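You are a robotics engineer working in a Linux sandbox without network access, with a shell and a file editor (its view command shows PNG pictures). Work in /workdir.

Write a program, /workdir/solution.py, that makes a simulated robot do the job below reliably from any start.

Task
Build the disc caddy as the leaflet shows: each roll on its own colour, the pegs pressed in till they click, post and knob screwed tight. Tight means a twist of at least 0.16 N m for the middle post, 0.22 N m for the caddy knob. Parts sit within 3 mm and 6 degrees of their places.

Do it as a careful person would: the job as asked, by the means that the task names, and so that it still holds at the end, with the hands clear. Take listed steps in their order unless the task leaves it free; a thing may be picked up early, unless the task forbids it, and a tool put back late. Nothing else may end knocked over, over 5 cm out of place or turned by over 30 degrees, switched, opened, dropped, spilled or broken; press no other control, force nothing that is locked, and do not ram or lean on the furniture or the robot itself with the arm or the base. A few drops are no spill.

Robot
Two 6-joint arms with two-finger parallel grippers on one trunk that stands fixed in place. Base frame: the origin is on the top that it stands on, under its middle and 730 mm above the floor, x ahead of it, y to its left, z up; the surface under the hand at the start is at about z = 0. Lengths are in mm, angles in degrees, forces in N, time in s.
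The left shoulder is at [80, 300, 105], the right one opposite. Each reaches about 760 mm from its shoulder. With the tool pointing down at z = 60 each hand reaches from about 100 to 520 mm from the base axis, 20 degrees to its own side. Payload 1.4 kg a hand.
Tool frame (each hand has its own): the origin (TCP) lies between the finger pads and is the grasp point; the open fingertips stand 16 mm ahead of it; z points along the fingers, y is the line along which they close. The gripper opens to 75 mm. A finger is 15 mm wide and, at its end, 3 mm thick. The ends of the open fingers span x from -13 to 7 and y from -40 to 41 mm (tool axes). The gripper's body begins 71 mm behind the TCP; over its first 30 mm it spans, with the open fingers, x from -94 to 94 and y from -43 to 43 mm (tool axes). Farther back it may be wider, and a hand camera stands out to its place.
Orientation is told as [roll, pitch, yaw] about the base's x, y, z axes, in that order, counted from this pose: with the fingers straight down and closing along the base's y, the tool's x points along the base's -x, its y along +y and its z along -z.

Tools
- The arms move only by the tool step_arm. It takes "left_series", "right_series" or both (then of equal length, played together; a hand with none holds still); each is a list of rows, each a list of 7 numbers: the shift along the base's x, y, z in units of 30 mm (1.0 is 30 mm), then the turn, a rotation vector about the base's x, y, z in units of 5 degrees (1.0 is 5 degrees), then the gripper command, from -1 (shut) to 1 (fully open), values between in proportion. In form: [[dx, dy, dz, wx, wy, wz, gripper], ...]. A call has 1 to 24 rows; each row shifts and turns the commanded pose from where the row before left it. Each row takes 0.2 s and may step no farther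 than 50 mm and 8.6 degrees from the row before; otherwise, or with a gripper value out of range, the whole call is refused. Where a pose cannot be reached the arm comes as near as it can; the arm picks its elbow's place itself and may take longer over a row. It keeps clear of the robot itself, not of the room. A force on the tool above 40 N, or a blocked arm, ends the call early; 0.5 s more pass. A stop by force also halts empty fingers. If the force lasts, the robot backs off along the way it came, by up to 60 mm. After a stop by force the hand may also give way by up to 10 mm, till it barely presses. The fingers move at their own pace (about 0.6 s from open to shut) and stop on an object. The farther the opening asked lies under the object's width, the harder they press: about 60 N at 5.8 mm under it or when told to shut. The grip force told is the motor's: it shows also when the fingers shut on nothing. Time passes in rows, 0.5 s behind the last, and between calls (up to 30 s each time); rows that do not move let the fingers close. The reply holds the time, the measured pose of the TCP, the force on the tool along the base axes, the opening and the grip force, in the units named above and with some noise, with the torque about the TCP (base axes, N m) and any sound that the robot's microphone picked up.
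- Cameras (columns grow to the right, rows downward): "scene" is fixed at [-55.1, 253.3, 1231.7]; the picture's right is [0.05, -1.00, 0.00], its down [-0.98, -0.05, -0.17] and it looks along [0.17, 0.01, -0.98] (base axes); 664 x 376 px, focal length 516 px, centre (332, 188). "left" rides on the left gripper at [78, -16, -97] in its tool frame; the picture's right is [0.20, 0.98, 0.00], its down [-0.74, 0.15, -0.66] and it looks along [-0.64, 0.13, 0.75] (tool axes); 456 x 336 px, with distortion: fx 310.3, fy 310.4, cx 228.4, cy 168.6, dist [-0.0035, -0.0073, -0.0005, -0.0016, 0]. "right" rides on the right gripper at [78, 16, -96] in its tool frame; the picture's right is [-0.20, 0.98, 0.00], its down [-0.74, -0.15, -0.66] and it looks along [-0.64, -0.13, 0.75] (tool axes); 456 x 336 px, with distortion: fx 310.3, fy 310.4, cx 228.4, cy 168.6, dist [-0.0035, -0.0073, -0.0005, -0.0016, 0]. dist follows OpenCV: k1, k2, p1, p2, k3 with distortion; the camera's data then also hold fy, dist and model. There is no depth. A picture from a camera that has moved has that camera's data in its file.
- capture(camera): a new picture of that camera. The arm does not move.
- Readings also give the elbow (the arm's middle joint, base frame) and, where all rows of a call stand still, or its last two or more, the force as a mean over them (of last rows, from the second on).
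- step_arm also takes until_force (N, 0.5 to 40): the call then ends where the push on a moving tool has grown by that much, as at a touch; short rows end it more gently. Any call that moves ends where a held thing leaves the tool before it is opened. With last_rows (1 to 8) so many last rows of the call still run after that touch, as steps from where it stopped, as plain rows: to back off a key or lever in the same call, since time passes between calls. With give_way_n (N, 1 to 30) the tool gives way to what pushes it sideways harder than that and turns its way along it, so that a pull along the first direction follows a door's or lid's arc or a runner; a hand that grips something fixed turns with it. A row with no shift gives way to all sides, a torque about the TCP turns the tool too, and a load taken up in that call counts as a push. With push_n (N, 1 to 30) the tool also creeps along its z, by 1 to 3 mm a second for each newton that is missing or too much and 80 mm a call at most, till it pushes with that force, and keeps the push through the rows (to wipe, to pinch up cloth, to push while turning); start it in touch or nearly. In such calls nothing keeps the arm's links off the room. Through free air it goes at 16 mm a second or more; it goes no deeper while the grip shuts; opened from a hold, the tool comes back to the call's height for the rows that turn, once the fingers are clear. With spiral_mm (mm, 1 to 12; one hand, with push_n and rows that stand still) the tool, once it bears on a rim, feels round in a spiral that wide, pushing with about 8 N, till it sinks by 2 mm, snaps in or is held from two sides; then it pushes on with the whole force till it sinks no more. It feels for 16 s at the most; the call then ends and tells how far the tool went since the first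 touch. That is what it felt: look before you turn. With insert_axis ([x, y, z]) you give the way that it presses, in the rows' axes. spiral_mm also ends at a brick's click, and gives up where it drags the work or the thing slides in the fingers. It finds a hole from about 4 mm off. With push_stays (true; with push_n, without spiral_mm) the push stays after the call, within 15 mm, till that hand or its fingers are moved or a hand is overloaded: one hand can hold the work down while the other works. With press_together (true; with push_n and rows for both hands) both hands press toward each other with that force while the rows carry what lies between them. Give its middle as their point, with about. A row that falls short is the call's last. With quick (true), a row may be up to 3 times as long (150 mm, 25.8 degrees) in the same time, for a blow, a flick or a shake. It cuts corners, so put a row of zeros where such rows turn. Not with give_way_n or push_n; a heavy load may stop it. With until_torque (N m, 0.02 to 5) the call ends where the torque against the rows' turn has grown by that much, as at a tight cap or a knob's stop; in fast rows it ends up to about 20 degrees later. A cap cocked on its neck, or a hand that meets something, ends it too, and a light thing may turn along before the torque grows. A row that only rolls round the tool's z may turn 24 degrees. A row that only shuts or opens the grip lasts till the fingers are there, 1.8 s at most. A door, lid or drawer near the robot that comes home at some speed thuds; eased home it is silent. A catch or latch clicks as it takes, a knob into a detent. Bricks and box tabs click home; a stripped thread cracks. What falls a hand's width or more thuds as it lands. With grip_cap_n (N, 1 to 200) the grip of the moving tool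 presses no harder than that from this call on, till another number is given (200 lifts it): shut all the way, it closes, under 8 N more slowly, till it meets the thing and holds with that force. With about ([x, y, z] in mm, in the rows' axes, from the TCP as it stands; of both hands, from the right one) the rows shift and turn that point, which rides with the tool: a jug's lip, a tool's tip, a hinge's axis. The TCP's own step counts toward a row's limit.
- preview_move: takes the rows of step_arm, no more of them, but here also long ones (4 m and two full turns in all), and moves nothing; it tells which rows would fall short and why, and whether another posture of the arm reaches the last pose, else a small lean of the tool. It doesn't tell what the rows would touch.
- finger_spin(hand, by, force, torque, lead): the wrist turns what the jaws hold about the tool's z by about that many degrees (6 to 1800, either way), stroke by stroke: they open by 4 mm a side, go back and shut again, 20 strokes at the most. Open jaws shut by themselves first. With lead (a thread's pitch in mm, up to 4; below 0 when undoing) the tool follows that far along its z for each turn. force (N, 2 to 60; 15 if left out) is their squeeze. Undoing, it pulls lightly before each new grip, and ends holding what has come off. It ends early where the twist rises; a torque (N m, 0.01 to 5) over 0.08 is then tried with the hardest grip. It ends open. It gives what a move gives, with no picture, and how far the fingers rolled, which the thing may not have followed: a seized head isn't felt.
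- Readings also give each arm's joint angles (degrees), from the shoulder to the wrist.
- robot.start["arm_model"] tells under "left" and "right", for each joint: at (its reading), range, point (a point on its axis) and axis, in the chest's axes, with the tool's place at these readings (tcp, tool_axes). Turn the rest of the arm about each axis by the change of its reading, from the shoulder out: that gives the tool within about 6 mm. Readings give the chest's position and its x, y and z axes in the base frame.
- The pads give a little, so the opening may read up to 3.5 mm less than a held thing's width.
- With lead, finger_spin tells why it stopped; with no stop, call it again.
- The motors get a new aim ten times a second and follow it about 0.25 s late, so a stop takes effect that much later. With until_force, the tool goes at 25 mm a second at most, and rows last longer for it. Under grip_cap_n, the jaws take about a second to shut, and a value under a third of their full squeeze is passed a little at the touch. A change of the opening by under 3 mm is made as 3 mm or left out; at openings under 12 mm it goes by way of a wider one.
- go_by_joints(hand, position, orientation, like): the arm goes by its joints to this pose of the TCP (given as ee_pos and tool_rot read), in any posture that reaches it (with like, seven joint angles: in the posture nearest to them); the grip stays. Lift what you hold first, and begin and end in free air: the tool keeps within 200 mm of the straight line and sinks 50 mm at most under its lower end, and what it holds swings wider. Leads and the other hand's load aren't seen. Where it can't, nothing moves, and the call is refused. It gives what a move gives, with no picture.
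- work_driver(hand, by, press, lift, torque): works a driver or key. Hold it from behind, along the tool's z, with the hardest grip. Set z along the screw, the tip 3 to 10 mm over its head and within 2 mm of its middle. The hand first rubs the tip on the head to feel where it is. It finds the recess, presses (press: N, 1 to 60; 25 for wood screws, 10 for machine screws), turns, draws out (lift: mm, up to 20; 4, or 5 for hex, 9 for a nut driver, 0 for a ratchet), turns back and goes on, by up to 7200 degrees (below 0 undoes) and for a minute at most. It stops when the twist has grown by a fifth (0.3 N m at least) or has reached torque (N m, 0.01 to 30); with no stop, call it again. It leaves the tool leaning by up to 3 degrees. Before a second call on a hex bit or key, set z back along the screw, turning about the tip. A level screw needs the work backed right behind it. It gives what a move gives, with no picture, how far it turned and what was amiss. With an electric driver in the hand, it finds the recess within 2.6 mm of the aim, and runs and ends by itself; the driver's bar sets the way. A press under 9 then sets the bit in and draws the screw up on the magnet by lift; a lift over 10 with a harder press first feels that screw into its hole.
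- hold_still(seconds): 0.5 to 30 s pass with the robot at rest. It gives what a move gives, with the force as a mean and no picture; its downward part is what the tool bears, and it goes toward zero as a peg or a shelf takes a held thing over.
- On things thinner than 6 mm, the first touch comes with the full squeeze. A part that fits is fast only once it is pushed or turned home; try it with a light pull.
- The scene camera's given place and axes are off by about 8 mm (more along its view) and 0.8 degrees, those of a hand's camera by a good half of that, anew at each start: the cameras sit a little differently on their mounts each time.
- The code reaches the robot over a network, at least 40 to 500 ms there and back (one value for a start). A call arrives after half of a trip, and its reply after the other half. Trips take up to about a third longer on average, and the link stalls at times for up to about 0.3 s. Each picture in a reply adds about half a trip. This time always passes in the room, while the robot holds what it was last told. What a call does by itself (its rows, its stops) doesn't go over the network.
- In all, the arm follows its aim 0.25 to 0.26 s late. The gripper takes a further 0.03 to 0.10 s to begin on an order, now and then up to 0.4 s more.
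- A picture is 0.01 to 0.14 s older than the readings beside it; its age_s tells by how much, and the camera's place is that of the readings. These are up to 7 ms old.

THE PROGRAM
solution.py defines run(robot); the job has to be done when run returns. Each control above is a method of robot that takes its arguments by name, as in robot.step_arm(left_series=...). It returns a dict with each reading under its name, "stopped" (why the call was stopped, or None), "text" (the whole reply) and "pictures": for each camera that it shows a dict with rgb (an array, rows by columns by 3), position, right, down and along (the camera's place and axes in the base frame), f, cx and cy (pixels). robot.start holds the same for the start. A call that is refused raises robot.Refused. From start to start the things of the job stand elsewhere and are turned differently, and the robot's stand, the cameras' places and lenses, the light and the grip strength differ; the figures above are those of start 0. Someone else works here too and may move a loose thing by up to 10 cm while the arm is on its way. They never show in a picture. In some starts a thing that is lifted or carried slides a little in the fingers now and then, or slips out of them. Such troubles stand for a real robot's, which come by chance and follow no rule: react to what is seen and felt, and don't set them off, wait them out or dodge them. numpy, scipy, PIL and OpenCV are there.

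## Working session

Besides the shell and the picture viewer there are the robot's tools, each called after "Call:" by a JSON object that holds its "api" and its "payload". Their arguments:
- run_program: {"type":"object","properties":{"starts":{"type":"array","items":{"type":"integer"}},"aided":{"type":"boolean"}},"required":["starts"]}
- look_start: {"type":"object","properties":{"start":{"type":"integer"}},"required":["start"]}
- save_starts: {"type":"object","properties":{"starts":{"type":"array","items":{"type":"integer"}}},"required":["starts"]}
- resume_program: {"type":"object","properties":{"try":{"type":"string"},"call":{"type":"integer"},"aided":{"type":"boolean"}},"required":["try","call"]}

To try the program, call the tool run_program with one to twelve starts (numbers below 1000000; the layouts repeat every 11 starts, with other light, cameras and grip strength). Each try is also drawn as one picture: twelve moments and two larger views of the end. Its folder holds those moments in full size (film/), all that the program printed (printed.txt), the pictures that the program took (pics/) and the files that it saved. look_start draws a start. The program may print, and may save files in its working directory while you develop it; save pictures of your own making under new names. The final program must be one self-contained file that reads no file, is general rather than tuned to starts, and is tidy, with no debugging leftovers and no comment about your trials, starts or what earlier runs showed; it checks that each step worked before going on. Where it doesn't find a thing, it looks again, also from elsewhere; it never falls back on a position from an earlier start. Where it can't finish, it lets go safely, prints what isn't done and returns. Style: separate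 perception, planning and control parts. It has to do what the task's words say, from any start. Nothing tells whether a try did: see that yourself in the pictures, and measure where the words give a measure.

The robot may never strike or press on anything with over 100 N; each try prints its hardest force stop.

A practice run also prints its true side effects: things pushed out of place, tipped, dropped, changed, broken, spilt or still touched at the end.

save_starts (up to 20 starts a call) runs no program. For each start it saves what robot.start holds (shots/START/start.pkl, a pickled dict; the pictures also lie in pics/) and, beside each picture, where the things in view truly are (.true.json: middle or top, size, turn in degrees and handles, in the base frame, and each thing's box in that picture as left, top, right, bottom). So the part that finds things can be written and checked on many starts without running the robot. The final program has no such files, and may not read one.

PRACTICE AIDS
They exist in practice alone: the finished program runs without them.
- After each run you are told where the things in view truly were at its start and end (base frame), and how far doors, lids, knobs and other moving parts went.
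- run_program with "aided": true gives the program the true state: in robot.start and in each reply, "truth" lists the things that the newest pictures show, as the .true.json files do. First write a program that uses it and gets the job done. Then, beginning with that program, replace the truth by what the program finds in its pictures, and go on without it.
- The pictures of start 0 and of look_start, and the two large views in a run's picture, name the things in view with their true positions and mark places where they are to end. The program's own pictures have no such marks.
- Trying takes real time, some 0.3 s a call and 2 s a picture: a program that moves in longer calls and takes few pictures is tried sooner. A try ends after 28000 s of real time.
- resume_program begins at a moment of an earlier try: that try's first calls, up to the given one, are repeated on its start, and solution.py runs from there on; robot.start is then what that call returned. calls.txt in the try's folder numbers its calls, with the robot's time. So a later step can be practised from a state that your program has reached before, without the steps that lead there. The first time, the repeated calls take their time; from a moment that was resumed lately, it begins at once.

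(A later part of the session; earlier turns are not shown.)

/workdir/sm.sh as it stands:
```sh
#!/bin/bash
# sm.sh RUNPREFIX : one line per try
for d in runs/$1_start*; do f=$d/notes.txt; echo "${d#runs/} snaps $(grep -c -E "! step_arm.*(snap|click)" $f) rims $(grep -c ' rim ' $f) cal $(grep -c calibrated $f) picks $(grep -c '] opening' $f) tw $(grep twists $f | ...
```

Call:
{"api": "run_program", "payload": {"starts": [61,62,63,64,65,66,67,68,69,70,71,72]}}

```text
start 61: the program ran to its end; ended at 1450 s after 1028 calls; force stops 0; side effects: none; picture: runs/046_start61/film.png
truly, at the start (base frame, mm): caddy base middle [248.0, 312.0, 18.0], turned -97.0 degrees; disc roll middle [270.0, 44.0, 24.0], turned 84.0 degrees; disc roll middle [156.0, 136.0, 24.0], turned 78.0 degrees; disc roll middle [254.0, 148.0, 24.0], turned 94.0 degrees; disc roll middle [190.0, 52.0, 24.0], turned 84.0 degrees; disc roll middle [374.0, 140.0, 24.0], turned 101.0 degrees; caddy lid middle [385.0, 576.0, 13.0], turned 86.0 degrees; brass collar middle [352.0, 52.0, 8.0], turned 107.0 degrees; guide peg middle [95.0, 658.0, 48.0], turned 104.0 degrees; guide peg middle [105.0, 619.0, 48.0], turned 104.0 degrees; guide peg middle [114.0, 581.0, 48.0], turned 104.0 degrees; guide peg middle [124.0, 542.0, 48.0], turned 104.0 degrees; guide peg middle [134.0, 503.0, 48.0], turned 104.0 degrees; guide peg middle [141.0, 670.0, 48.0], turned 104.0 degrees; guide peg middle [151.0, 631.0, 48.0], turned 104.0 degrees; guide peg middle [161.0, 592.0, 48.0], turned 104.0 degrees
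truly, at the end (base frame, mm): caddy base middle [248.0, 312.0, 18.0], turned -97.0 degrees; disc roll middle [192.0, 320.0, 46.0], turned -98.0 degrees; disc roll middle [223.0, 259.0, 46.0], turned 58.0 degrees; disc roll middle [290.0, 271.0, 46.0], turned 130.0 degrees; disc roll middle [298.0, 339.0, 46.0], turned 140.0 degrees; disc roll middle [238.0, 369.0, 46.0], turned -171.0 degrees; caddy lid middle [248.0, 312.0, 127.0], turned 49.0 degrees; brass collar middle [249.0, 312.0, 148.0], turned 158.0 degrees; guide peg middle [293.0, 236.0, 64.0], turned -73.0 degrees; guide peg middle [190.0, 246.0, 64.0], turned 28.0 degrees; guide peg middle [167.0, 347.0, 65.0], turned 86.0 degrees; guide peg middle [256.0, 400.0, 64.0], turned 85.0 degrees; guide peg middle [311.0, 374.0, 64.0], turned 42.0 degrees; guide peg middle [334.0, 332.0, 64.0], turned -101.0 degrees; guide peg middle [327.0, 272.0, 64.0], turned 39.0 degrees; guide peg middle [234.0, 225.0, 64.0], turned 9.0 degrees
The caddy is built.

start 62: the program ran to its end; ended at 1334 s after 960 calls; force stops 0; side effects: none; picture: runs/046_start62/film.png
truly, at the start (base frame, mm): caddy base middle [281.0, 265.0, 18.0], turned -92.0 degrees; disc roll middle [305.0, 21.0, 24.0], turned 81.0 degrees; disc roll middle [94.0, 136.0, 24.0], turned 126.0 degrees; disc roll middle [303.0, 98.0, 24.0], turned 82.0 degrees; disc roll middle [195.0, -8.0, 24.0], turned 98.0 degrees; disc roll middle [392.0, 84.0, 24.0], turned 108.0 degrees; caddy lid middle [406.0, 522.0, 13.0], turned 89.0 degrees; brass collar middle [399.0, 4.0, 8.0], turned 110.0 degrees; guide peg middle [208.0, 626.0, 48.0], turned 69.0 degrees; guide peg middle [194.0, 589.0, 48.0], turned 69.0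 degrees; guide peg middle [180.0, 552.0, 48.0], turned 69.0 degrees; guide peg middle [165.0, 514.0, 48.0], turned 69.0 degrees; guide peg middle [151.0, 477.0, 48.0], turned 69.0 degrees; guide peg middle [253.0, 609.0, 48.0], turned 69.0 degrees; guide peg middle [239.0, 572.0, 48.0], turned 69.0 degrees; guide peg middle [224.0, 534.0, 48.0], turned 69.0 degrees
truly, at the end (base frame, mm): caddy base middle [281.0, 265.0, 18.0], turned -92.0 degrees; disc roll middle [223.0, 268.0, 46.0], turned -1.0 degrees; disc roll middle [262.0, 211.0, 46.0], turned -153.0 degrees; disc roll middle [326.0, 230.0, 46.0], turned 128.0 degrees; disc roll middle [328.0, 297.0, 46.0], turned 165.0 degrees; disc roll middle [265.0, 321.0, 46.0], turned -152.0 degrees; caddy lid middle [281.0, 265.0, 127.0], turned 48.0 degrees; brass collar middle [281.0, 265.0, 148.0], turned 147.0 degrees; guide peg middle [365.0, 292.0, 64.0], turned 78.0 degrees; guide peg middle [333.0, 194.0, 64.0], turned 3.0 degrees; guide peg middle [229.0, 194.0, 64.0], turned -31.0 degrees; guide peg middle [197.0, 293.0, 64.0], turned 35.0 degrees; guide peg middle [281.0, 354.0, 64.0], turned 12.0 degrees; guide peg middle [363.0, 232.0, 64.0], turned 51.0 degrees; guide peg middle [274.0, 177.0, 64.0], turned -20.0 degrees; guide peg middle [195.0, 244.0, 64.0], turned -47.0 degrees
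Trouble: stopped on the way: stopped in row 6 (left hand): the held thing left the tool; the commanded pose is now the measured one
Trouble: stopped on the way: stopped in row 6 (left hand): the held thing left the tool; the commanded pose is now the measured one
The caddy is built.

start 63: the program ran to its end; ended at 1210 s after 873 calls; force stops 0; side effects: none; picture: runs/046_start63/film.png
truly, at the start (base frame, mm): caddy base middle [283.0, 153.0, 18.0], turned -83.0 degrees; disc roll middle [295.0, -97.0, 24.0], turned 89.0 degrees; disc roll middle [106.0, 83.0, 24.0], turned 96.0 degrees; disc roll middle [264.0, -15.0, 24.0], turned 115.0 degrees; disc roll middle [159.0, -103.0, 24.0], turned 69.0 degrees; disc roll middle [368.0, -12.0, 24.0], turned 88.0 degrees; caddy lid middle [419.0, 441.0, 13.0], turned 86.0 degrees; brass collar middle [385.0, -79.0, 8.0], turned 109.0 degrees; guide peg middle [146.0, 507.0, 48.0], turned 112.0 degrees; guide peg middle [161.0, 470.0, 48.0], turned 112.0 degrees; guide peg middle [207.0, 359.0, 48.0], turned 112.0 degrees; guide peg middle [190.0, 525.0, 48.0], turned 112.0 degrees; guide peg middle [236.0, 414.0, 48.0], turned 112.0 degrees; guide peg middle [251.0, 377.0, 48.0], turned 112.0 degrees; middle post middle [316.0, -195.0, 72.0], turned 84.0 degrees; caddy knob middle [261.0, -208.0, 19.0], turned 105.0 degrees
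truly, at the end (base frame, mm): caddy base middle [283.0, 153.0, 18.0], turned -83.0 degrees; disc roll middle [226.0, 145.0, 46.0], turned 19.0 degrees; disc roll middle [271.0, 96.0, 46.0], turned 111.0 degrees; disc roll middle [334.0, 125.0, 46.0], turned 104.0 degrees; disc roll middle [324.0, 192.0, 46.0], turned 148.0 degrees; disc roll middle [258.0, 206.0, 46.0], turned -153.0 degrees; caddy lid middle [282.0, 153.0, 127.0], turned 31.0 degrees; brass collar middle [282.0, 153.0, 148.0], turned 111.0 degrees; guide peg middle [346.0, 92.0, 64.0], turned 60.0 degrees; guide peg middle [243.0, 74.0, 64.0], turned 1.0 degrees; guide peg middle [195.0, 167.0, 64.0], turned 3.0 degrees; guide peg middle [268.0, 241.0, 64.0], turned 29.0 degrees; guide peg middle [328.0, 229.0, 64.0], turned 45.0 degrees; guide peg middle [361.0, 194.0, 65.0], turned 115.0 degrees; guide peg middle [369.0, 134.0, 64.0], turned 7.0 degrees; guide peg middle [291.0, 66.0, 64.0], turned -3.0 degrees
The caddy is built.

start 64: the program ran to its end; ended at 1467 s after 1053 calls; force stops 0; side effects: none; picture: runs/046_start64/film.png
truly, at the start (base frame, mm): caddy base middle [260.0, 47.0, 18.0], turned -88.0 degrees; disc roll middle [294.0, -179.0, 24.0], turned 75.0 degrees; disc roll middle [154.0, -114.0, 24.0], turned 102.0 degrees; disc roll middle [291.0, -107.0, 24.0], turned 88.0 degrees; disc roll middle [168.0, -195.0, 24.0], turned 83.0 degrees; disc roll middle [396.0, -104.0, 24.0], turned 94.0 degrees; caddy lid middle [482.0, 301.0, 13.0], turned 99.0 degrees; brass collar middle [375.0, -166.0, 8.0], turned 85.0 degrees; guide peg middle [177.0, 299.0, 48.0], turned 74.0 degrees; guide peg middle [166.0, 261.0, 48.0], turned 74.0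 degrees; guide peg middle [155.0, 222.0, 48.0], turned 74.0 degrees; guide peg middle [223.0, 286.0, 48.0], turned 74.0 degrees; guide peg middle [212.0, 247.0, 48.0], turned 74.0 degrees; guide peg middle [201.0, 209.0, 48.0], turned 74.0 degrees; middle post middle [371.0, -300.0, 72.0], turned 78.0 degrees; caddy knob middle [225.0, -305.0, 19.0], turned 90.0 degrees
truly, at the end (base frame, mm): caddy base middle [260.0, 47.0, 18.0], turned -88.0 degrees; disc roll middle [203.0, 45.0, 46.0], turned 148.0 degrees; disc roll middle [245.0, -8.0, 46.0], turned 45.0 degrees; disc roll middle [309.0, 15.0, 46.0], turned 74.0 degrees; disc roll middle [306.0, 83.0, 46.0], turned 35.0 degrees; disc roll middle [241.0, 102.0, 46.0], turned 41.0 degrees; caddy lid middle [260.0, 47.0, 127.0], turned 47.0 degrees; brass collar middle [260.0, 47.0, 148.0], turned 132.0 degrees; guide peg middle [342.0, 80.0, 64.0], turned -43.0 degrees; guide peg middle [255.0, 135.0, 64.0], turned -28.0 degrees; guide peg middle [317.0, -21.0, 64.0], turned -13.0 degrees; guide peg middle [313.0, 118.0, 64.0], turned 18.0 degrees; guide peg middle [209.0, 119.0, 65.0], turned 42.0 degrees; guide peg middle [260.0, -41.0, 64.0], turned -15.0 degrees; guide peg middle [344.0, 19.0, 64.0], turned -43.0 degrees; middle post middle [260.0, 47.0, 94.0], turned 169.0 degrees
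Trouble: the green roll does not sit right
The caddy is built.

start 65: the program ran to its end; ended at 1384 s after 934 calls; force stops 0; side effects: none; picture: runs/046_start65/film.png
truly, at the start (base frame, mm): caddy base middle [297.0, 262.0, 18.0], turned -93.0 degrees; disc roll middle [290.0, 10.0, 24.0], turned 77.0 degrees; disc roll middle [125.0, 133.0, 24.0], turned 101.0 degrees; disc roll middle [273.0, 84.0, 24.0], turned 86.0 degrees; disc roll middle [187.0, 2.0, 24.0], turned 50.0 degrees; disc roll middle [384.0, 95.0, 24.0], turned 72.0 degrees; caddy lid middle [433.0, 531.0, 13.0], turned 90.0 degrees; brass collar middle [352.0, -2.0, 8.0], turned 79.0 degrees; guide peg middle [133.0, 550.0, 48.0], turned 108.0 degrees; guide peg middle [146.0, 512.0, 48.0], turned 108.0 degrees; guide peg middle [158.0, 474.0, 48.0], turned 108.0 degrees; guide peg middle [170.0, 436.0, 48.0], turned 108.0 degrees; guide peg middle [167.0, 603.0, 48.0], turned 108.0 degrees; guide peg middle [179.0, 565.0, 48.0], turned 108.0 degrees; guide peg middle [191.0, 527.0, 48.0], turned 108.0 degrees; guide peg middle [204.0, 489.0, 48.0], turned 108.0 degrees
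truly, at the end (base frame, mm): caddy base middle [297.0, 262.0, 18.0], turned -93.0 degrees; disc roll middle [240.0, 266.0, 46.0], turned -1.0 degrees; disc roll middle [276.0, 207.0, 46.0], turned 128.0 degrees; disc roll middle [341.0, 226.0, 46.0], turned 135.0 degrees; disc roll middle [345.0, 293.0, 46.0], turned 118.0 degrees; disc roll middle [283.0, 318.0, 46.0], turned 170.0 degrees; caddy lid middle [297.0, 262.0, 127.0], turned 58.0 degrees; brass collar middle [297.0, 262.0, 148.0], turned 117.0 degrees; guide peg middle [347.0, 190.0, 65.0], turned -40.0 degrees; guide peg middle [243.0, 192.0, 64.0], turned 39.0 degrees; guide peg middle [213.0, 291.0, 64.0], turned -27.0 degrees; guide peg middle [298.0, 350.0, 64.0], turned 52.0 degrees; guide peg middle [355.0, 328.0, 64.0], turned 62.0 degrees; guide peg middle [381.0, 288.0, 64.0], turned 79.0 degrees; guide peg middle [378.0, 227.0, 64.0], turned 43.0 degrees; guide peg middle [289.0, 174.0, 64.0], turned 17.0 degrees
Trouble: the lid is not where it was
The caddy is built.

start 66: the program ran to its end; ended at 1100 s after 865 calls; force stops 0; side effects: none; picture: runs/046_start66/film.png
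truly, at the start (base frame, mm): caddy base middle [283.0, 427.0, 18.0], turned -92.0 degrees; disc roll middle [227.0, 147.0, 24.0], turned 96.0 degrees; disc roll middle [172.0, 244.0, 24.0], turned 96.0 degrees; disc roll middle [243.0, 248.0, 24.0], turned 85.0 degrees; disc roll middle [114.0, 126.0, 24.0], turned 86.0 degrees; disc roll middle [351.0, 251.0, 24.0], turned 100.0 degrees; caddy lid middle [321.0, 715.0, 13.0], turned 97.0 degrees; brass collar middle [365.0, 179.0, 8.0], turned 81.0 degrees; guide peg middle [72.0, 715.0, 48.0], turned 90.0 degrees; guide peg middle [72.0, 675.0, 48.0], turned 90.0 degrees; guide peg middle [72.0, 635.0, 48.0], turned 90.0 degrees; guide peg middle [72.0, 595.0, 48.0], turned 90.0 degrees; guide peg middle [72.0, 555.0, 48.0], turned 90.0 degrees; guide peg middle [120.0, 715.0, 48.0], turned 90.0 degrees; guide peg middle [120.0, 675.0, 48.0], turned 90.0 degrees; guide peg middle [120.0, 635.0, 48.0], turned 90.0 degrees
truly, at the end (base frame, mm): caddy base middle [283.0, 427.0, 18.0], turned -92.0 degrees; disc roll middle [226.0, 429.0, 46.0], turned 125.0 degrees; disc roll middle [263.0, 372.0, 46.0], turned 104.0 degrees; disc roll middle [328.0, 390.0, 46.0], turned 105.0 degrees; disc roll middle [332.0, 458.0, 46.0], turned 154.0 degrees; disc roll middle [267.0, 482.0, 46.0], turned 176.0 degrees; caddy lid middle [321.0, 715.0, 13.0], turned 97.0 degrees; brass collar middle [365.0, 179.0, 8.0], turned 81.0 degrees; guide peg middle [335.0, 355.0, 64.0], turned -77.0 degrees; guide peg middle [231.0, 356.0, 64.0], turned 15.0 degrees; guide peg middle [276.0, 339.0, 64.0], turned 10.0 degrees; guide peg middle [199.0, 455.0, 64.0], turned 50.0 degrees; guide peg middle [188.0, 580.0, 6.0],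 turned 155.0 degrees; guide peg middle [367.0, 454.0, 64.0], turned -60.0 degrees; guide peg middle [365.0, 393.0, 64.0], turned 16.0 degrees; guide peg middle [197.0, 406.0, 64.0], turned 66.0 degrees
Trouble: the peg did not click
Trouble: the peg cannot be brought to its place in this grip
Trouble: there is no room to put the peg down
Trouble: there is no room to put the peg down
Trouble: there is no room to put the peg down
Trouble: there is no room to put the peg down
Trouble: there is no room to put the peg down
Trouble: there is no room to put the peg down
Trouble: giving up after too many attempts at one step
Trouble: there is no room to put the peg down
Not done: peg, lid, collar, knob

start 67: the program ran to its end; ended at 1366 s after 931 calls; force stops 0; side effects: none; picture: runs/046_start67/film.png
truly, at the start (base frame, mm): caddy base middle [271.0, 271.0, 18.0], turned -95.0 degrees; disc roll middle [274.0, -3.0, 24.0], turned 86.0 degrees; disc roll middle [100.0, 146.0, 24.0], turned 88.0 degrees; disc roll middle [259.0, 116.0, 24.0], turned 91.0 degrees; disc roll middle [122.0, 42.0, 24.0], turned 100.0 degrees; disc roll middle [364.0, 59.0, 24.0], turned 64.0 degrees; caddy lid middle [434.0, 539.0, 13.0], turned 82.0 degrees; guide peg middle [171.0, 600.0, 48.0], turned 96.0 degrees; guide peg middle [175.0, 561.0, 48.0], turned 96.0 degrees; guide peg middle [179.0, 521.0, 48.0], turned 96.0 degrees; caddy knob middle [248.0, -73.0, 19.0], turned 87.0 degrees; blossom disc middle [381.0, -288.0, 35.0], turned -90.0 degrees; blossom disc middle [343.0, -288.0, 35.0], turned -90.0 degrees; blossom disc middle [305.0, -288.0, 35.0], turned -90.0 degrees; blossom disc middle [362.0, -188.0, 35.0], turned -90.0 degrees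; blossom rack middle [305.0, -288.0, 12.0], turned -90.0 degrees
truly, at the end (base frame, mm): caddy base middle [271.0, 271.0, 18.0], turned -95.0 degrees; disc roll middle [214.0, 276.0, 46.0], turned 4.0 degrees; disc roll middle [248.0, 217.0, 46.0], turned 124.0 degrees; disc roll middle [313.0, 234.0, 46.0], turned 134.0 degrees; disc roll middle [319.0, 300.0, 46.0], turned 149.0 degrees; disc roll middle [257.0, 327.0, 46.0], turned 165.0 degrees; caddy lid middle [271.0, 271.0, 127.0], turned 43.0 degrees; brass collar middle [270.0, 271.0, 148.0], turned 108.0 degrees; guide peg middle [228.0, 348.0, 64.0], turned 45.0 degrees; guide peg middle [259.0, 183.0, 64.0], turned 11.0 degrees; guide peg middle [350.0, 233.0, 64.0], turned 44.0 degrees; guide peg middle [356.0, 294.0, 64.0], turned 73.0 degrees; guide peg middle [275.0, 359.0, 64.0], turned 41.0 degrees; guide peg middle [188.0, 303.0, 64.0], turned -20.0 degrees; guide peg middle [215.0, 203.0, 65.0], turned 55.0 degrees; guide peg middle [319.0, 197.0, 64.0], turned 33.0 degrees
Trouble: the green roll is not where it was
The caddy is built.

start 68: the program ran to its end; ended at 1388 s after 843 calls; force stops 0; side effects: none; picture: runs/046_start68/film.png
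truly, at the start (base frame, mm): caddy base middle [322.0, 357.0, 18.0], turned -95.0 degrees; disc roll middle [296.0, 115.0, 24.0], turned 97.0 degrees; disc roll middle [134.0, 224.0, 24.0], turned 99.0 degrees; disc roll middle [214.0, 187.0, 24.0], turned 93.0 degrees; disc roll middle [107.0, 121.0, 24.0], turned 54.0 degrees; disc roll middle [320.0, 184.0, 24.0], turned 91.0 degrees; caddy lid middle [427.0, 602.0, 13.0], turned 86.0 degrees; brass collar middle [354.0, 70.0, 8.0], turned 82.0 degrees; guide peg middle [164.0, 708.0, 48.0], turned 75.0 degrees; guide peg middle [154.0, 670.0, 48.0], turned 75.0 degrees; guide peg middle [144.0, 631.0, 48.0], turned 75.0 degrees; guide peg middle [133.0, 593.0, 48.0], turned 75.0 degrees; guide peg middle [123.0, 554.0, 48.0], turned 75.0 degrees; guide peg middle [211.0, 696.0, 48.0], turned 75.0 degrees; guide peg middle [200.0, 657.0, 48.0], turned 75.0 degrees; guide peg middle [190.0, 619.0, 48.0], turned 75.0 degrees
truly, at the end (base frame, mm): caddy base middle [322.0, 357.0, 18.0], turned -95.0 degrees; disc roll middle [263.0, 362.0, 46.0], turned -89.0 degrees; disc roll middle [300.0, 304.0, 46.0], turned 28.0 degrees; disc roll middle [366.0, 318.0, 46.0], turned 162.0 degrees; disc roll middle [372.0, 385.0, 46.0], turned 162.0 degrees; disc roll middle [308.0, 413.0, 46.0], turned 138.0 degrees; caddy lid middle [321.0, 357.0, 127.0], turned 58.0 degrees; brass collar middle [322.0, 357.0, 148.0], turned 133.0 degrees; guide peg middle [407.0, 380.0, 64.0], turned 110.0 degrees; guide peg middle [370.0, 283.0, 64.0], turned -7.0 degrees; guide peg middle [267.0, 288.0, 65.0], turned -2.0 degrees; guide peg middle [240.0, 388.0, 64.0], turned 24.0 degrees; guide peg middle [311.0, 269.0,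 64.0], turned -3.0 degrees; guide peg middle [235.0, 340.0, 65.0], turned 59.0 degrees; guide peg middle [279.0, 434.0, 64.0], turned -11.0 degrees; guide peg middle [382.0, 421.0, 64.0], turned 22.0 degrees
Trouble: no clear way to a pose
The caddy is built.

start 69: the program ran to its end; ended at 1214 s after 878 calls; force stops 0; side effects: none; picture: runs/046_start69/film.png
truly, at the start (base frame, mm): caddy base middle [297.0, 276.0, 18.0], turned -91.0 degrees; disc roll middle [321.0, 17.0, 24.0], turned 86.0 degrees; disc roll middle [115.0, 109.0, 24.0], turned 126.0 degrees; disc roll middle [290.0, 112.0, 24.0], turned 83.0 degrees; disc roll middle [209.0, 62.0, 24.0], turned 102.0 degrees; disc roll middle [372.0, 121.0, 24.0], turned 73.0 degrees; caddy lid middle [401.0, 532.0, 13.0], turned 95.0 degrees; brass collar middle [393.0, 35.0, 8.0], turned 101.0 degrees; guide peg middle [149.0, 548.0, 48.0], turned 95.0 degrees; guide peg middle [153.0, 508.0, 48.0], turned 95.0 degrees; guide peg middle [156.0, 468.0, 48.0], turned 95.0 degrees; guide peg middle [194.0, 592.0, 48.0], turned 95.0 degrees; guide peg middle [197.0, 552.0, 48.0], turned 95.0 degrees; guide peg middle [201.0, 512.0, 48.0], turned 95.0 degrees; middle post middle [353.0, -58.0, 72.0], turned 91.0 degrees; caddy knob middle [224.0, -89.0, 19.0], turned 112.0 degrees
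truly, at the end (base frame, mm): caddy base middle [296.0, 276.0, 18.0], turned -91.0 degrees; disc roll middle [238.0, 278.0, 46.0], turned 7.0 degrees; disc roll middle [277.0, 222.0, 46.0], turned 131.0 degrees; disc roll middle [343.0, 240.0, 46.0], turned 127.0 degrees; disc roll middle [344.0, 310.0, 46.0], turned 164.0 degrees; disc roll middle [280.0, 331.0, 46.0], turned 173.0 degrees; caddy lid middle [297.0, 276.0, 127.0], turned 61.0 degrees; brass collar middle [297.0, 276.0, 148.0], turned 134.0 degrees; guide peg middle [349.0, 205.0, 64.0], turned 29.0 degrees; guide peg middle [245.0, 204.0, 64.0], turned 31.0 degrees; guide peg middle [212.0, 303.0, 64.0], turned -34.0 degrees; guide peg middle [296.0, 365.0, 64.0], turned 41.0 degrees; guide peg middle [380.0, 304.0, 64.0], turned 56.0 degrees; guide peg middle [379.0, 244.0, 64.0], turned 35.0 degrees; guide peg middle [291.0, 188.0, 64.0], turned 9.0 degrees; guide peg middle [211.0, 254.0, 64.0], turned -7.0 degrees
The caddy is built.

start 70: the program ran to its end; ended at 1240 s after 904 calls; force stops 0; side effects: none; picture: runs/046_start70/film.png
truly, at the start (base frame, mm): caddy base middle [318.0, 265.0, 18.0], turned -88.0 degrees; disc roll middle [307.0, -5.0, 24.0], turned 89.0 degrees; disc roll middle [124.0, 135.0, 24.0], turned 84.0 degrees; disc roll middle [205.0, 107.0, 24.0], turned 104.0 degrees; disc roll middle [221.0, -4.0, 24.0], turned 100.0 degrees; disc roll middle [295.0, 74.0, 24.0], turned 96.0 degrees; caddy lid middle [432.0, 516.0, 13.0], turned 93.0 degrees; brass collar middle [397.0, 6.0, 8.0], turned 122.0 degrees; guide peg middle [171.0, 592.0, 48.0], turned 66.0 degrees; guide peg middle [155.0, 556.0, 48.0], turned 66.0 degrees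; guide peg middle [138.0, 519.0, 48.0], turned 66.0 degrees; guide peg middle [122.0, 483.0, 48.0], turned 66.0 degrees; guide peg middle [105.0, 447.0, 48.0], turned 66.0 degrees; guide peg middle [215.0, 573.0, 48.0], turned 66.0 degrees; guide peg middle [199.0, 536.0, 48.0], turned 66.0 degrees; guide peg middle [182.0, 500.0, 48.0], turned 66.0 degrees
truly, at the end (base frame, mm): caddy base middle [318.0, 265.0, 18.0], turned -88.0 degrees; disc roll middle [260.0, 263.0, 46.0], turned 10.0 degrees; disc roll middle [301.0, 210.0, 46.0], turned 127.0 degrees; disc roll middle [367.0, 232.0, 46.0], turned 83.0 degrees; disc roll middle [364.0, 300.0, 46.0], turned 161.0 degrees; disc roll middle [298.0, 320.0, 46.0], turned -148.0 degrees; caddy lid middle [318.0, 264.0, 127.0], turned 54.0 degrees; brass collar middle [318.0, 264.0, 148.0], turned 151.0 degrees; guide peg middle [399.0, 298.0, 64.0], turned 27.0 degrees; guide peg middle [375.0, 197.0, 64.0], turned -28.0 degrees; guide peg middle [271.0, 190.0, 64.0], turned -39.0 degrees; guide peg middle [232.0, 286.0, 64.0], turned 20.0 degrees; guide peg middle [311.0, 353.0, 64.0], turned -36.0 degrees; guide peg middle [402.0, 237.0, 64.0], turned 9.0 degrees; guide peg middle [318.0, 176.0, 65.0], turned -26.0 degrees; guide peg middle [234.0, 238.0, 64.0], turned -24.0 degrees
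The caddy is built.

start 71: the program ran to its end; ended at 1299 s after 888 calls; force stops 0; side effects: none; picture: runs/046_start71/film.png
truly, at the start (base frame, mm): caddy base middle [298.0, 257.0, 18.0], turned -81.0 degrees; disc roll middle [337.0, -38.0, 24.0], turned 119.0 degrees; disc roll middle [122.0, 160.0, 24.0], turned 117.0 degrees; disc roll middle [252.0, 74.0, 24.0], turned 88.0 degrees; disc roll middle [156.0, 62.0, 24.0], turned 56.0 degrees; disc roll middle [370.0, 69.0, 24.0], turned 111.0 degrees; caddy lid middle [414.0, 531.0, 13.0], turned 82.0 degrees; brass collar middle [436.0, 86.0, 8.0], turned 100.0 degrees; guide peg middle [163.0, 548.0, 48.0], turned 58.0 degrees; guide peg middle [141.0, 514.0, 48.0], turned 58.0 degrees; guide peg middle [120.0, 480.0, 48.0], turned 58.0 degrees; guide peg middle [98.0, 447.0, 48.0], turned 58.0 degrees; caddy knob middle [176.0, -55.0, 19.0], turned 89.0 degrees; blossom disc middle [381.0, -288.0, 35.0], turned -90.0 degrees; blossom disc middle [343.0, -288.0, 35.0], turned -90.0 degrees; blossom disc middle [305.0, -288.0, 35.0], turned -90.0 degrees
truly, at the end (base frame, mm): caddy base middle [298.0, 257.0, 18.0], turned -81.0 degrees; disc roll middle [240.0, 246.0, 46.0], turned 38.0 degrees; disc roll middle [290.0, 199.0, 46.0], turned 153.0 degrees; disc roll middle [349.0, 231.0, 46.0], turned 153.0 degrees; disc roll middle [339.0, 298.0, 46.0], turned 126.0 degrees; disc roll middle [271.0, 308.0, 46.0], turned -136.0 degrees; caddy lid middle [298.0, 257.0, 127.0], turned 39.0 degrees; brass collar middle [298.0, 257.0, 148.0], turned 100.0 degrees; guide peg middle [375.0, 300.0, 65.0], turned 8.0 degrees; guide peg middle [362.0, 197.0, 64.0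], turned -28.0 degrees; guide peg middle [261.0, 177.0, 64.0], turned -40.0 degrees; guide peg middle [210.0, 267.0, 64.0], turned -70.0 degrees; guide peg middle [281.0, 343.0, 64.0], turned -40.0 degrees; guide peg middle [384.0, 240.0, 64.0], turned 17.0 degrees; guide peg middle [308.0, 169.0, 64.0], turned -24.0 degrees; guide peg middle [218.0, 219.0, 64.0], turned -27.0 degrees
The caddy is built.

start 72: the program ran to its end; ended at 1363 s after 1047 calls; force stops 0; side effects: none; picture: runs/046_start72/film.png
truly, at the start (base frame, mm): caddy base middle [248.0, 312.0, 18.0], turned -97.0 degrees; disc roll middle [270.0, 44.0, 24.0], turned 84.0 degrees; disc roll middle [156.0, 136.0, 24.0], turned 78.0 degrees; disc roll middle [254.0, 148.0, 24.0], turned 94.0 degrees; disc roll middle [190.0, 52.0, 24.0], turned 84.0 degrees; disc roll middle [374.0, 140.0, 24.0], turned 101.0 degrees; caddy lid middle [385.0, 576.0, 13.0], turned 86.0 degrees; brass collar middle [352.0, 52.0, 8.0], turned 107.0 degrees; guide peg middle [95.0, 658.0, 48.0], turned 104.0 degrees; guide peg middle [105.0, 619.0, 48.0], turned 104.0 degrees; guide peg middle [114.0, 581.0, 48.0], turned 104.0 degrees; guide peg middle [124.0, 542.0, 48.0], turned 104.0 degrees; guide peg middle [134.0, 503.0, 48.0], turned 104.0 degrees; guide peg middle [141.0, 670.0, 48.0], turned 104.0 degrees; guide peg middle [151.0, 631.0, 48.0], turned 104.0 degrees; guide peg middle [161.0, 592.0, 48.0], turned 104.0 degrees
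truly, at the end (base frame, mm): caddy base middle [248.0, 312.0, 18.0], turned -97.0 degrees; disc roll middle [192.0, 319.0, 46.0], turned -103.0 degrees; disc roll middle [222.0, 260.0, 46.0], turned 63.0 degrees; disc roll middle [289.0, 273.0, 46.0], turned 131.0 degrees; disc roll middle [299.0, 341.0, 46.0], turned 141.0 degrees; disc roll middle [238.0, 369.0, 46.0], turned -171.0 degrees; caddy lid middle [249.0, 312.0, 127.0], turned 50.0 degrees; brass collar middle [248.0, 312.0, 148.0], turned 162.0 degrees; guide peg middle [294.0, 236.0, 64.0], turned -70.0 degrees; guide peg middle [190.0, 245.0, 64.0], turned 29.0 degrees; guide peg middle [167.0, 347.0, 64.0], turned 88.0 degrees; guide peg middle [256.0, 400.0, 64.0], turned 36.0 degrees; guide peg middle [334.0, 332.0, 64.0], turned -67.0 degrees; guide peg middle [327.0, 272.0, 64.0], turned 42.0 degrees; guide peg middle [234.0, 225.0, 64.0], turned 5.0 degrees; guide peg middle [161.0, 299.0, 65.0], turned -9.0 degrees
The caddy is built.
```

```bash
cd /workdir; ./sm.sh 046; grep -v settle runs/046_start66/notes.txt | grep -v preview | grep -B42 -A8 "did not click" | cut -c1-175
```

```text
046_start61 snaps 10 rims 0 cal 1 picks 19 tw 0.39 0.49  z 0.27 0.06 0 
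046_start62 snaps 10 rims 0 cal 1 picks 21 tw 0.39 0.47  z -0.36 0.14 2 [320 p57 t460] TROUBLE stopped on the way: stopped in row 6  [357 p63 t503] TROUBLE stopped on the way: stopped in row 6  
046_start63 snaps 10 rims 0 cal 1 picks 19 tw 0.44 0.43  z 0.04 0.41 0 
046_start64 snaps 10 rims 2 cal 2 picks 22 tw 0.42 0.49  z -0.25 0.06 0 [317 p69 t512] TROUBLE the green roll does not sit right 
046_start65 snaps 10 rims 2 cal 1 picks 19 tw  0.46  z 0.73 -0.02 0 [688 p115 t946] TROUBLE the lid is not where it was 
046_start66 snaps 9 rims 6 cal 1 picks 16 tw 0.41  z -0.49  0 [840 p119 t1028] TROUBLE the peg did not click [845 p120 t1036] TROUBLE the peg cannot be brought to its pl [847 p121 t1039] TROUBLE there is no room to put the peg dow [849 p122 t1046] TROUBLE there is no room to put the peg dow [851 p123 t1052] TROUBLE there is no room to put the peg dow [853 p124 t1059] TROUBLE there is no room to put the peg dow [855 p125 t1066] TROUBLE there is no room to put the peg dow [857 p126 t1072] TROUBLE there is no room to put the peg dow [857 p126 t1072] TROUBLE giving up after too many attempts a [859 p127 t1079] TROUBLE there is no room to put the peg dow 
046_start67 snaps 10 rims 0 cal 1 picks 19 tw 0.39 0.43  z -0.01 -0.15 0 [302 p50 t445] TROUBLE the green roll is not where it was 
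046_start68 snaps 10 rims 1 cal 1 picks 19 tw  0.43  z 0.17 -0.17 0 [278 p47 t470] TROUBLE no clear way to a pose 
046_start69 snaps 10 rims 0 cal 1 picks 19 tw 0.37 0.46  z -0.03 0.19 0 
046_start70 snaps 10 rims 1 cal 1 picks 19 tw 0.53 0.49  z 0.07 0.12 0 
046_start71 snaps 10 rims 4 cal 1 picks 19 tw 0.38 0.44  z 0.14 -0.39 0 
046_start72 snaps 10 rims 3 cal 1 picks 19 tw 0.38 0.44  z -0. -0.02 0 
[787 p113 t964] press [-0.2   0.9  -0.8   0.04  0.09  0.2 ] [ 0.  -1.1  8.6] False
[788 p113 t965] press [-0.1   0.9  -1.3  -0.05  0.13  0.2 ] [-1.8 -0.6 12.5] False
[788 p113 t965] pressed [1.9  0.89 6.58] None
[788 p113 t965] rim [1.9  0.89 6.58]
[791 p114 t967] held peg [-0.17 -0.05 -0.44  0.03 -0.01  0.  ] 1.0 29 [-0.33 -0.04 -0.31  0.02 -0.03 -0.  ] 1.0 29
[791 p114 t967] base [-0.09 -0.06  1.04  0.57  0.2   0.02] 0.78 432
[797 p114 t973] aligned 1.6 [ 0.4   0.43 14.73]
[798 p114 t975] down 3 [ 1.25 -0.16  5.25] [2.  0.5 3.2]
[800 p114 t977] press [ 0.6   0.8  -3.2  -0.05  0.13 -0.1 ] [0.6 1.  6.9] False
[801 p114 t978] press [ 0.5   1.3  -5.   -0.1   0.26  0.  ] [-0.5 -2.2 11.1] False
[801 p114 t978] pressed [1.57 1.02 0.5 ] None
[803 p114 t981]   ! step_arm ['heard: snap']
[803 p114 t981] press [-0.    1.4  -6.7  -0.15  0.4  -0.  ] [-2.  -0.3 15.9] True
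[803 p114 t981] pressed [ 1.39  1.2  -4.52] True
[805 p114 t983] CHECKPOINT 15 call 805
[805 p114 t983] ===== peg
[806 p114 t983] grip peg 0 37
[810 p115 t989] rack [ 0.51  1.74  4.99  0.98  0.38 -0.1 ] 0.94 233
[810 p115 t989] in rack [ 0.03 -0.01 -0.    0.01  0.07  0.  ] 0.77 36
[813 p116 t993] rack [ 0.04 -1.26  3.94  0.97  0.47 -0.13] 0.94 308
[813 p116 t993] in rack [ 0.11 -0.06 -0.01  0.02  0.01 -0.  ] 0.66 38
[815 p117 t996] rack [-0.41  0.02  3.92  0.89  0.65  0.07] 0.92 323
[815 p117 t996] in rack [-0.04 -0.03  0.02 -0.08  0.09  0.  ] 0.8 63
[815 p117 t996] grasp miss 2.0865574675757683 [-0.18  0.    0.24]
[817 p117 t998] opening 10.6 59.9 held [-1.64  0.17 70.48]
[818 p117 t999] bring peg 36 twist -15
[822 p118 t1006] held peg [-0.05 -0.17 -0.22  0.09 -0.01  0.  ] 0.95 39 [ 0.01 -0.19 -0.41  0.1  -0.11  0.  ] 0.95 39
[822 p118 t1006] base [ 0.92 -1.2   0.37  0.5   0.55 -0.12] 0.83 279
[824 p119 t1009] held peg [ 0.12 -0.05 -0.4   0.02  0.07  0.  ] 0.97 29 [ 2.81 -0.27  6.68  0.1   3.18  0.  ] 0.94 30
[824 p119 t1009] base [-1.33 -0.14  0.59  0.63  0.61  0.2 ] 0.69 485
[829 p119 t1014] aligned 1.8 [ 0.14  0.18 15.  ]
[830 p119 t1015] down 3 [-0.51 -0.1   7.62] [2.2 1.3 5.2]
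[832 p119 t1018] press [ 0.8   0.5  -1.4  -0.18 -0.08  0.01] [-2.5 -1.6  7.2] False
[833 p119 t1019] press [ 1.8   0.3  -2.   -0.39  0.16  0.01] [-2.2 -1.  11.2] False
[833 p119 t1019] pressed [-1.81 -0.8   6.29] None
[835 p119 t1021] press [ 1.4   0.5  -2.2  -0.2  -0.3   0.01] [ 2.9  0.7 17.9] False
[836 p119 t1023] press [ 1.1   1.4  -2.6  -0.26 -0.43  0.22] [-0.8 -0.3 22.4] False
[837 p119 t1024] press [ 1.8   0.2  -3.7  -0.42 -0.28 -0.08] [ 0.2  0.6 27.1] False
[838 p119 t1025] press [ 0.8  -0.3  -7.6  -0.78  0.33  0.03] [-1.3 -0.5 29. ] False
[839 p119 t1026] press [ 3.2   0.9  -9.8  -0.89  0.07  0.13] [-1.  -0.8 33.4] False
[840 p119 t1028] press [ 51.    19.   -74.6   -0.12  -7.61  -0.06] [3.6 2.7 6.9] False
[840 p119 t1028] pressed [ 57.1  -19.67 -65.81] None
[840 p119 t1028] TROUBLE the peg did not click
[843 p120 t1032] held search peg [ 58.87   0.28 -74.16  -0.03  96.86   0.  ] 0.65 20
[845 p120 t1036] bring peg -27 twist 30
[845 p120 t1036] TROUBLE the peg cannot be brought to its place in this grip
[847 p121 t1039] held search peg [-4.66 -0.08 -8.78 -0.01  8.27  0.  ] 0.87 34
[847 p121 t1039] TROUBLE there is no room to put the peg down
[849 p122 t1046] TROUBLE there is no room to put the peg down
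[851 p123 t1052] TROUBLE there is no room to put the peg down
[853 p124 t1059] TROUBLE there is no room to put the peg down
```

```bash
cd /workdir && grep -v settle runs/046_start64/notes.txt | grep -v preview | grep -B9 -A6 "TROUBLE" | cut -c1-150; echo; grep -v settle runs/046_start68/notes.txt | grep -v preview | grep -B5 -A4 "TROUBLE" | cut -c1-150
```

```text
[307 p67 t501] base [-3.44 -0.79  0.61 -1.14  1.05  0.37] 0.81 488
[309 p68 t503] held green roll [ 0.99  0.84  0.35 -0.22  0.75  0.02] 0.34 99 [ 7.92  1.21 12.27 -0.35 -0.01  0.03] 0.62 180
[309 p68 t503] base [ 0.7   1.82  0.76 -1.08  1.08 -0.03] 0.69 631
[311 p68 t506] aligned 3.0 [ 0.29  0.35 16.6 ]
[312 p68 t507] down 7 [ 0.66 -1.62  7.06] [ 3.  -0.5 -0.1]
[313 p68 t508] down 2 [0.75 0.19 3.1 ] [ 1.1 -0.3  1.3]
[314 p68 t510] down -2.5 [ 0.37 -1.24 -2.37] [ 0.7 -0.1  0. ]
[317 p69 t512] base [-0.56 -0.58  0.64 -0.96  0.99 -0.29] 0.65 650
[317 p69 t512] seated green roll [ 1.53 -0.77  2.04 -0.61 -4.12 -0.03] 0.92 282
[317 p69 t512] TROUBLE the green roll does not sit right
[319 p69 t515] grip green roll 8 33
[323 p70 t524] locate green roll [0.35 0.59 0.22] 0.8 128 0.46
[326 p71 t528] locate green roll [-0.59 -0.14  0.06] 0.72 187 0.44
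[328 p72 t530] locate green roll [-0.99 -1.06  0.06] 0.65 159 0.4
[328 p72 t530] grasp miss 2.7661205545386847 [-0.38 -0.43  0.08]
[331 p72 t534] opening 49.1 16.2 held [ 3.85  0.15 47.91]

[262 p46 t455] CHECKPOINT 4 call 262
[267 p46 t455] grip white roll -24 23
[267 p46 t455] ===== white roll
[272 p46 t455] grip white roll -24 23
[278 p47 t470] locate white roll [ 4.57 -4.12  0.38] 0.91 128 0.6
[278 p47 t470] TROUBLE no clear way to a pose
[284 p47 t470] grip white roll 0 30
[288 p48 t479] locate white roll [ 0.32 -0.83  0.46] 0.76 110 0.53
[291 p49 t484] locate white roll [-3.95  6.72  0.92] 0.9 286 0.47
[293 p50 t487] locate white roll [-0.77 -0.15  1.24] 0.91 324 0.37
```

```bash
cd /workdir && ls src && wc -l src/* && cat src/60_control*
```

```text
00_head.py
10_geometry.py
20_vision.py
25_search.py
30_models.py
33_room.py
35_world.py
50_planning.py
60_control.py
70_skills.py
80_job.py
    16 src/00_head.py
   228 src/10_geometry.py
   255 src/20_vision.py
    87 src/25_search.py
   172 src/30_models.py
    80 src/33_room.py
   301 src/35_world.py
   331 src/50_planning.py
   189 src/60_control.py
   389 src/70_skills.py
   181 src/80_job.py
  2229 total
# ======================================================================================
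# Control
# ======================================================================================

ROW_UNITS = np.array([30, 30, 30, 5, 5, 5])


def jaw_value(opening):
    return float(np.clip(2 * opening / FULL_OPENING - 1, -1, 1))


class Trouble(Exception):
    """A step did not go as planned."""


class Arm:
    """One arm, moved in terms of where its tool truly is."""

    FRICTION_BAND = np.array([0.22, 0.33, 0.28, 0.28, 0.24, 0.3])
    STIFFNESS = np.radians([80, 80, 80, 10, 10, 10])

    def __init__(self, robot, side):
        self.robot, self.side, self.reading = robot, side, robot.start
        self.chain = Chain(side)
        first = View(robot.start["pictures"][side])
        self.model = ArmModel(self.chain, find_mount(first, inverse(self.read_pose) @ first.pose, self.opening))
        self.lens = self.masked(first, 0.0)
        self.calibrated = self.clicked = False
        self.cast = np.zeros(3)
        self.jaw = 1.0
        self.lead = np.zeros(6)
        self.command = self.read_pose

    def read(self, name):
        return np.array(self.reading[f"{self.side}_{name}"], float)

    @property
    def read_pose(self):
        rotation = Rotation.from_euler("xyz", self.read("tool_rot"), degrees=True).as_matrix()
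        return pose_of(self.read("ee_pos"), rotation @ TOOL_DOWN)

    @property
    def angles(self):
        return self.chain.inverse(self.read_pose)

    @property
    def tool(self):
        return self.model.tool(self.angles)

    @property
    def opening(self):
        return float(self.read("opening"))

    @property
    def hindered(self):
        """Whether the last call was cut short, or a link touched something."""
        return bool(self.reading["stopped"]) or "leant on" in self.reading["text"]

    @property
    def strain(self):
        """How far the commanded pose lies beyond the measured one."""
        return difference(self.command, self.read_pose)

    def masked(self, view, opening):
        view = view.seen_from(self.model.mount)
        view.hide(corners.reshape(8, 3) for corners in hand_sections(opening, HAND_BOXES[:1]))
        return view

    def look(self):
        view = self.masked(View(self.robot.capture(camera=self.side)["pictures"][self.side]), self.opening)
        view.angles, view.cast = self.angles, self.cast
        view.pose = self.model.camera(view.angles)
        return view

    def revise(self, views):
        """Bring earlier views up to date with the model."""
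        for view in views:
            view.pose, view.cast = self.model.camera(view.angles), self.cast
        return views

    def allows(self, tools, opening):
        """Whether the robot's guard against meeting itself lets the tool have these poses."""
        via = shifted(tools[0], polar(120, self.model.bearing(tools[0][:3, 3])))
        angles = [self.model.angles(tool) for tool in tools]
        if any(q is None for q in angles):
            return False
        poses = [self.command, via, *map(self.chain.forward, angles)]
        rows = [[*(difference(after, before) / ROW_UNITS).tolist(), jaw_value(opening)]
                for before, after in zip(poses, poses[1:])]
        text = self.robot.preview_move(**{f"{self.side}_series": rows})["text"]
        short = re.search(r"fall short: row ([\d, ]+)", text)
        return short is None or short[1].strip() == "1" or "would meet" not in text

    def send(self, steps, **options):
        """Play steps (shift in mm, turn in degrees). Gives the reason for an early end, or None."""
        for first in range(0, len(steps), 24):
            batch = np.array(steps[first:first + 24], float)
            rows = [[*row, self.jaw] for row in (batch / ROW_UNITS).tolist()]
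            self.reading = self.robot.step_arm(**{f"{self.side}_series": rows}, **options)
            self.clicked |= any(sound in str(self.reading.get("heard")) for sound in ("snap", "click"))
            rebased = self.reading["stopped"] or "out of reach" in self.reading["text"]
            self.command = self.read_pose if rebased else functools.reduce(nudged, batch, self.command)
            if self.reading["stopped"]:
                break
        return self.reading["stopped"]

    def follow(self, path, pace=40.0, rest=0, **options):
        """Go through joint readings at up to pace mm a row, each joint's aim leading by its friction band."""
        if any(q is None for q in path):
            raise Trouble("a pose is out of reach")
        path = np.array([self.angles, *path])
        aims, lead = [path[0] + self.lead], self.lead
        for before, after in zip(path, path[1:]):
            lead = np.clip(lead + 0.7 * (after - before), -self.FRICTION_BAND, self.FRICTION_BAND)
            aims.append(after + lead)
        poses = [self.chain.forward(q) for q in aims]
        steps = [difference(after, before) for before, after in zip(poses, poses[1:])]
        run = np.cumsum([0] + [max(length(step[:3]) / pace, length(step[3:]) / min(pace / 2, 8)) + 1e-6
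                               for step in steps])
        for count in itertools.count(1):
            speeds = np.minimum(1, np.minimum(np.arange(1, count + 1) / 2, np.arange(count, 0, -1) / 2.5))
            if speeds.sum() >= run[-1]:
                break
        stops = np.r_[0, np.cumsum(speeds)] * run[-1] / speeds.sum()
        poses = [self.chain.forward(q) for q in np.array([np.interp(stops, run, q) for q in np.array(aims).T]).T]
        steps = [difference(after, before) for before, after in zip(poses, poses[1:])]
        stopped = self.send(steps + [np.zeros(6)] * rest, **options)
        self.lead = np.clip(aims[-1] - self.angles, -self.FRICTION_BAND, self.FRICTION_BAND)
        return stopped

    def glide(self, goal, pace=25.0, **options):
        """Go straight to a pose."""
        return self.follow(straight_path(self.model, self.tool, goal), pace, **options)

    def settle(self, goal, point=(0, 0, 0), tolerance=0.6, tries=8):
        """Correct the pose until a point of the tool is within tolerance across. Gives what is left."""
        for attempt in range(tries + 1):
            miss = carry(goal, point) - carry(self.tool, point)
            turned = length(difference(goal, self.tool)[3:])
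            note('  settle', miss, round(turned, 2))  # DEV
            if attempt == tries or length(miss[:2]) < tolerance and abs(miss[2]) < tolerance + 0.7 and turned < 0.8:
                return length(miss[:2])
            if self.glide(goal) or attempt > 0 and self.read("ft_force")[2] > 16 and miss[2] < -3:
                raise Trouble("the hand is held back")

    def press(self, point, forces):
        """Push straight down at a point of the tool, harder and harder, until a click is heard or the tool gives way.

        Each joint's aim leads by as much as it yields under that force, so the tool keeps its place and its lean."""
        q = self.angles
        start, points, axes = self.chain.frames(q)
        yields = (np.cross(carry(start, point) - points, -UP / 1000) * axes).sum(1) / self.STIFFNESS
        aims = [self.chain.forward(q + force * yields) for force in (0, *forces)]
        for before, after in zip(aims, aims[1:]):
            stopped = self.send([difference(after, before) / 2] * 2 + [np.zeros(6)])
            moved = difference(self.read_pose, start)
            note("press", moved, self.read("ft_force"), self.clicked)  # DEV
            if self.clicked or stopped or length(moved[:2]) > 5 or moved[2] < -20:
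                break

    def ease(self, slack):
        """Take back a push: go back to the strain that the arm had in free air."""
        step = slack - self.strain
        count = int(max(length(step[:3]) / 10, length(step[3:]) / 4)) + 1
        self.send([step / count] * count)

    def travel(self, legs):
        if legs is None:
            raise Trouble("no clear way to a pose")
        for leg in filter(None, legs):
            if leg[-1] is not None and abs(leg[-1] - self.angles).max() < 0.7:
                continue
            stopped = self.follow(leg, rest=1)
            if stopped or length(difference(self.model.tool(leg[-1]), self.tool)[:3]) > 25:
                raise Trouble(f"stopped on the way: {stopped or 'out of reach'}")

    def holds_something(self):
        """Shut the jaws, and tell whether anything is between them."""
        self.jaw = -1.0
        for _ in range(3):
            if not self.send([np.zeros(6)] * 8):
                break
        return self.opening > 4

    def set_jaws(self, opening, **options):
        self.jaw = jaw_value(opening)
        self.send([np.zeros(6)], **options)
```

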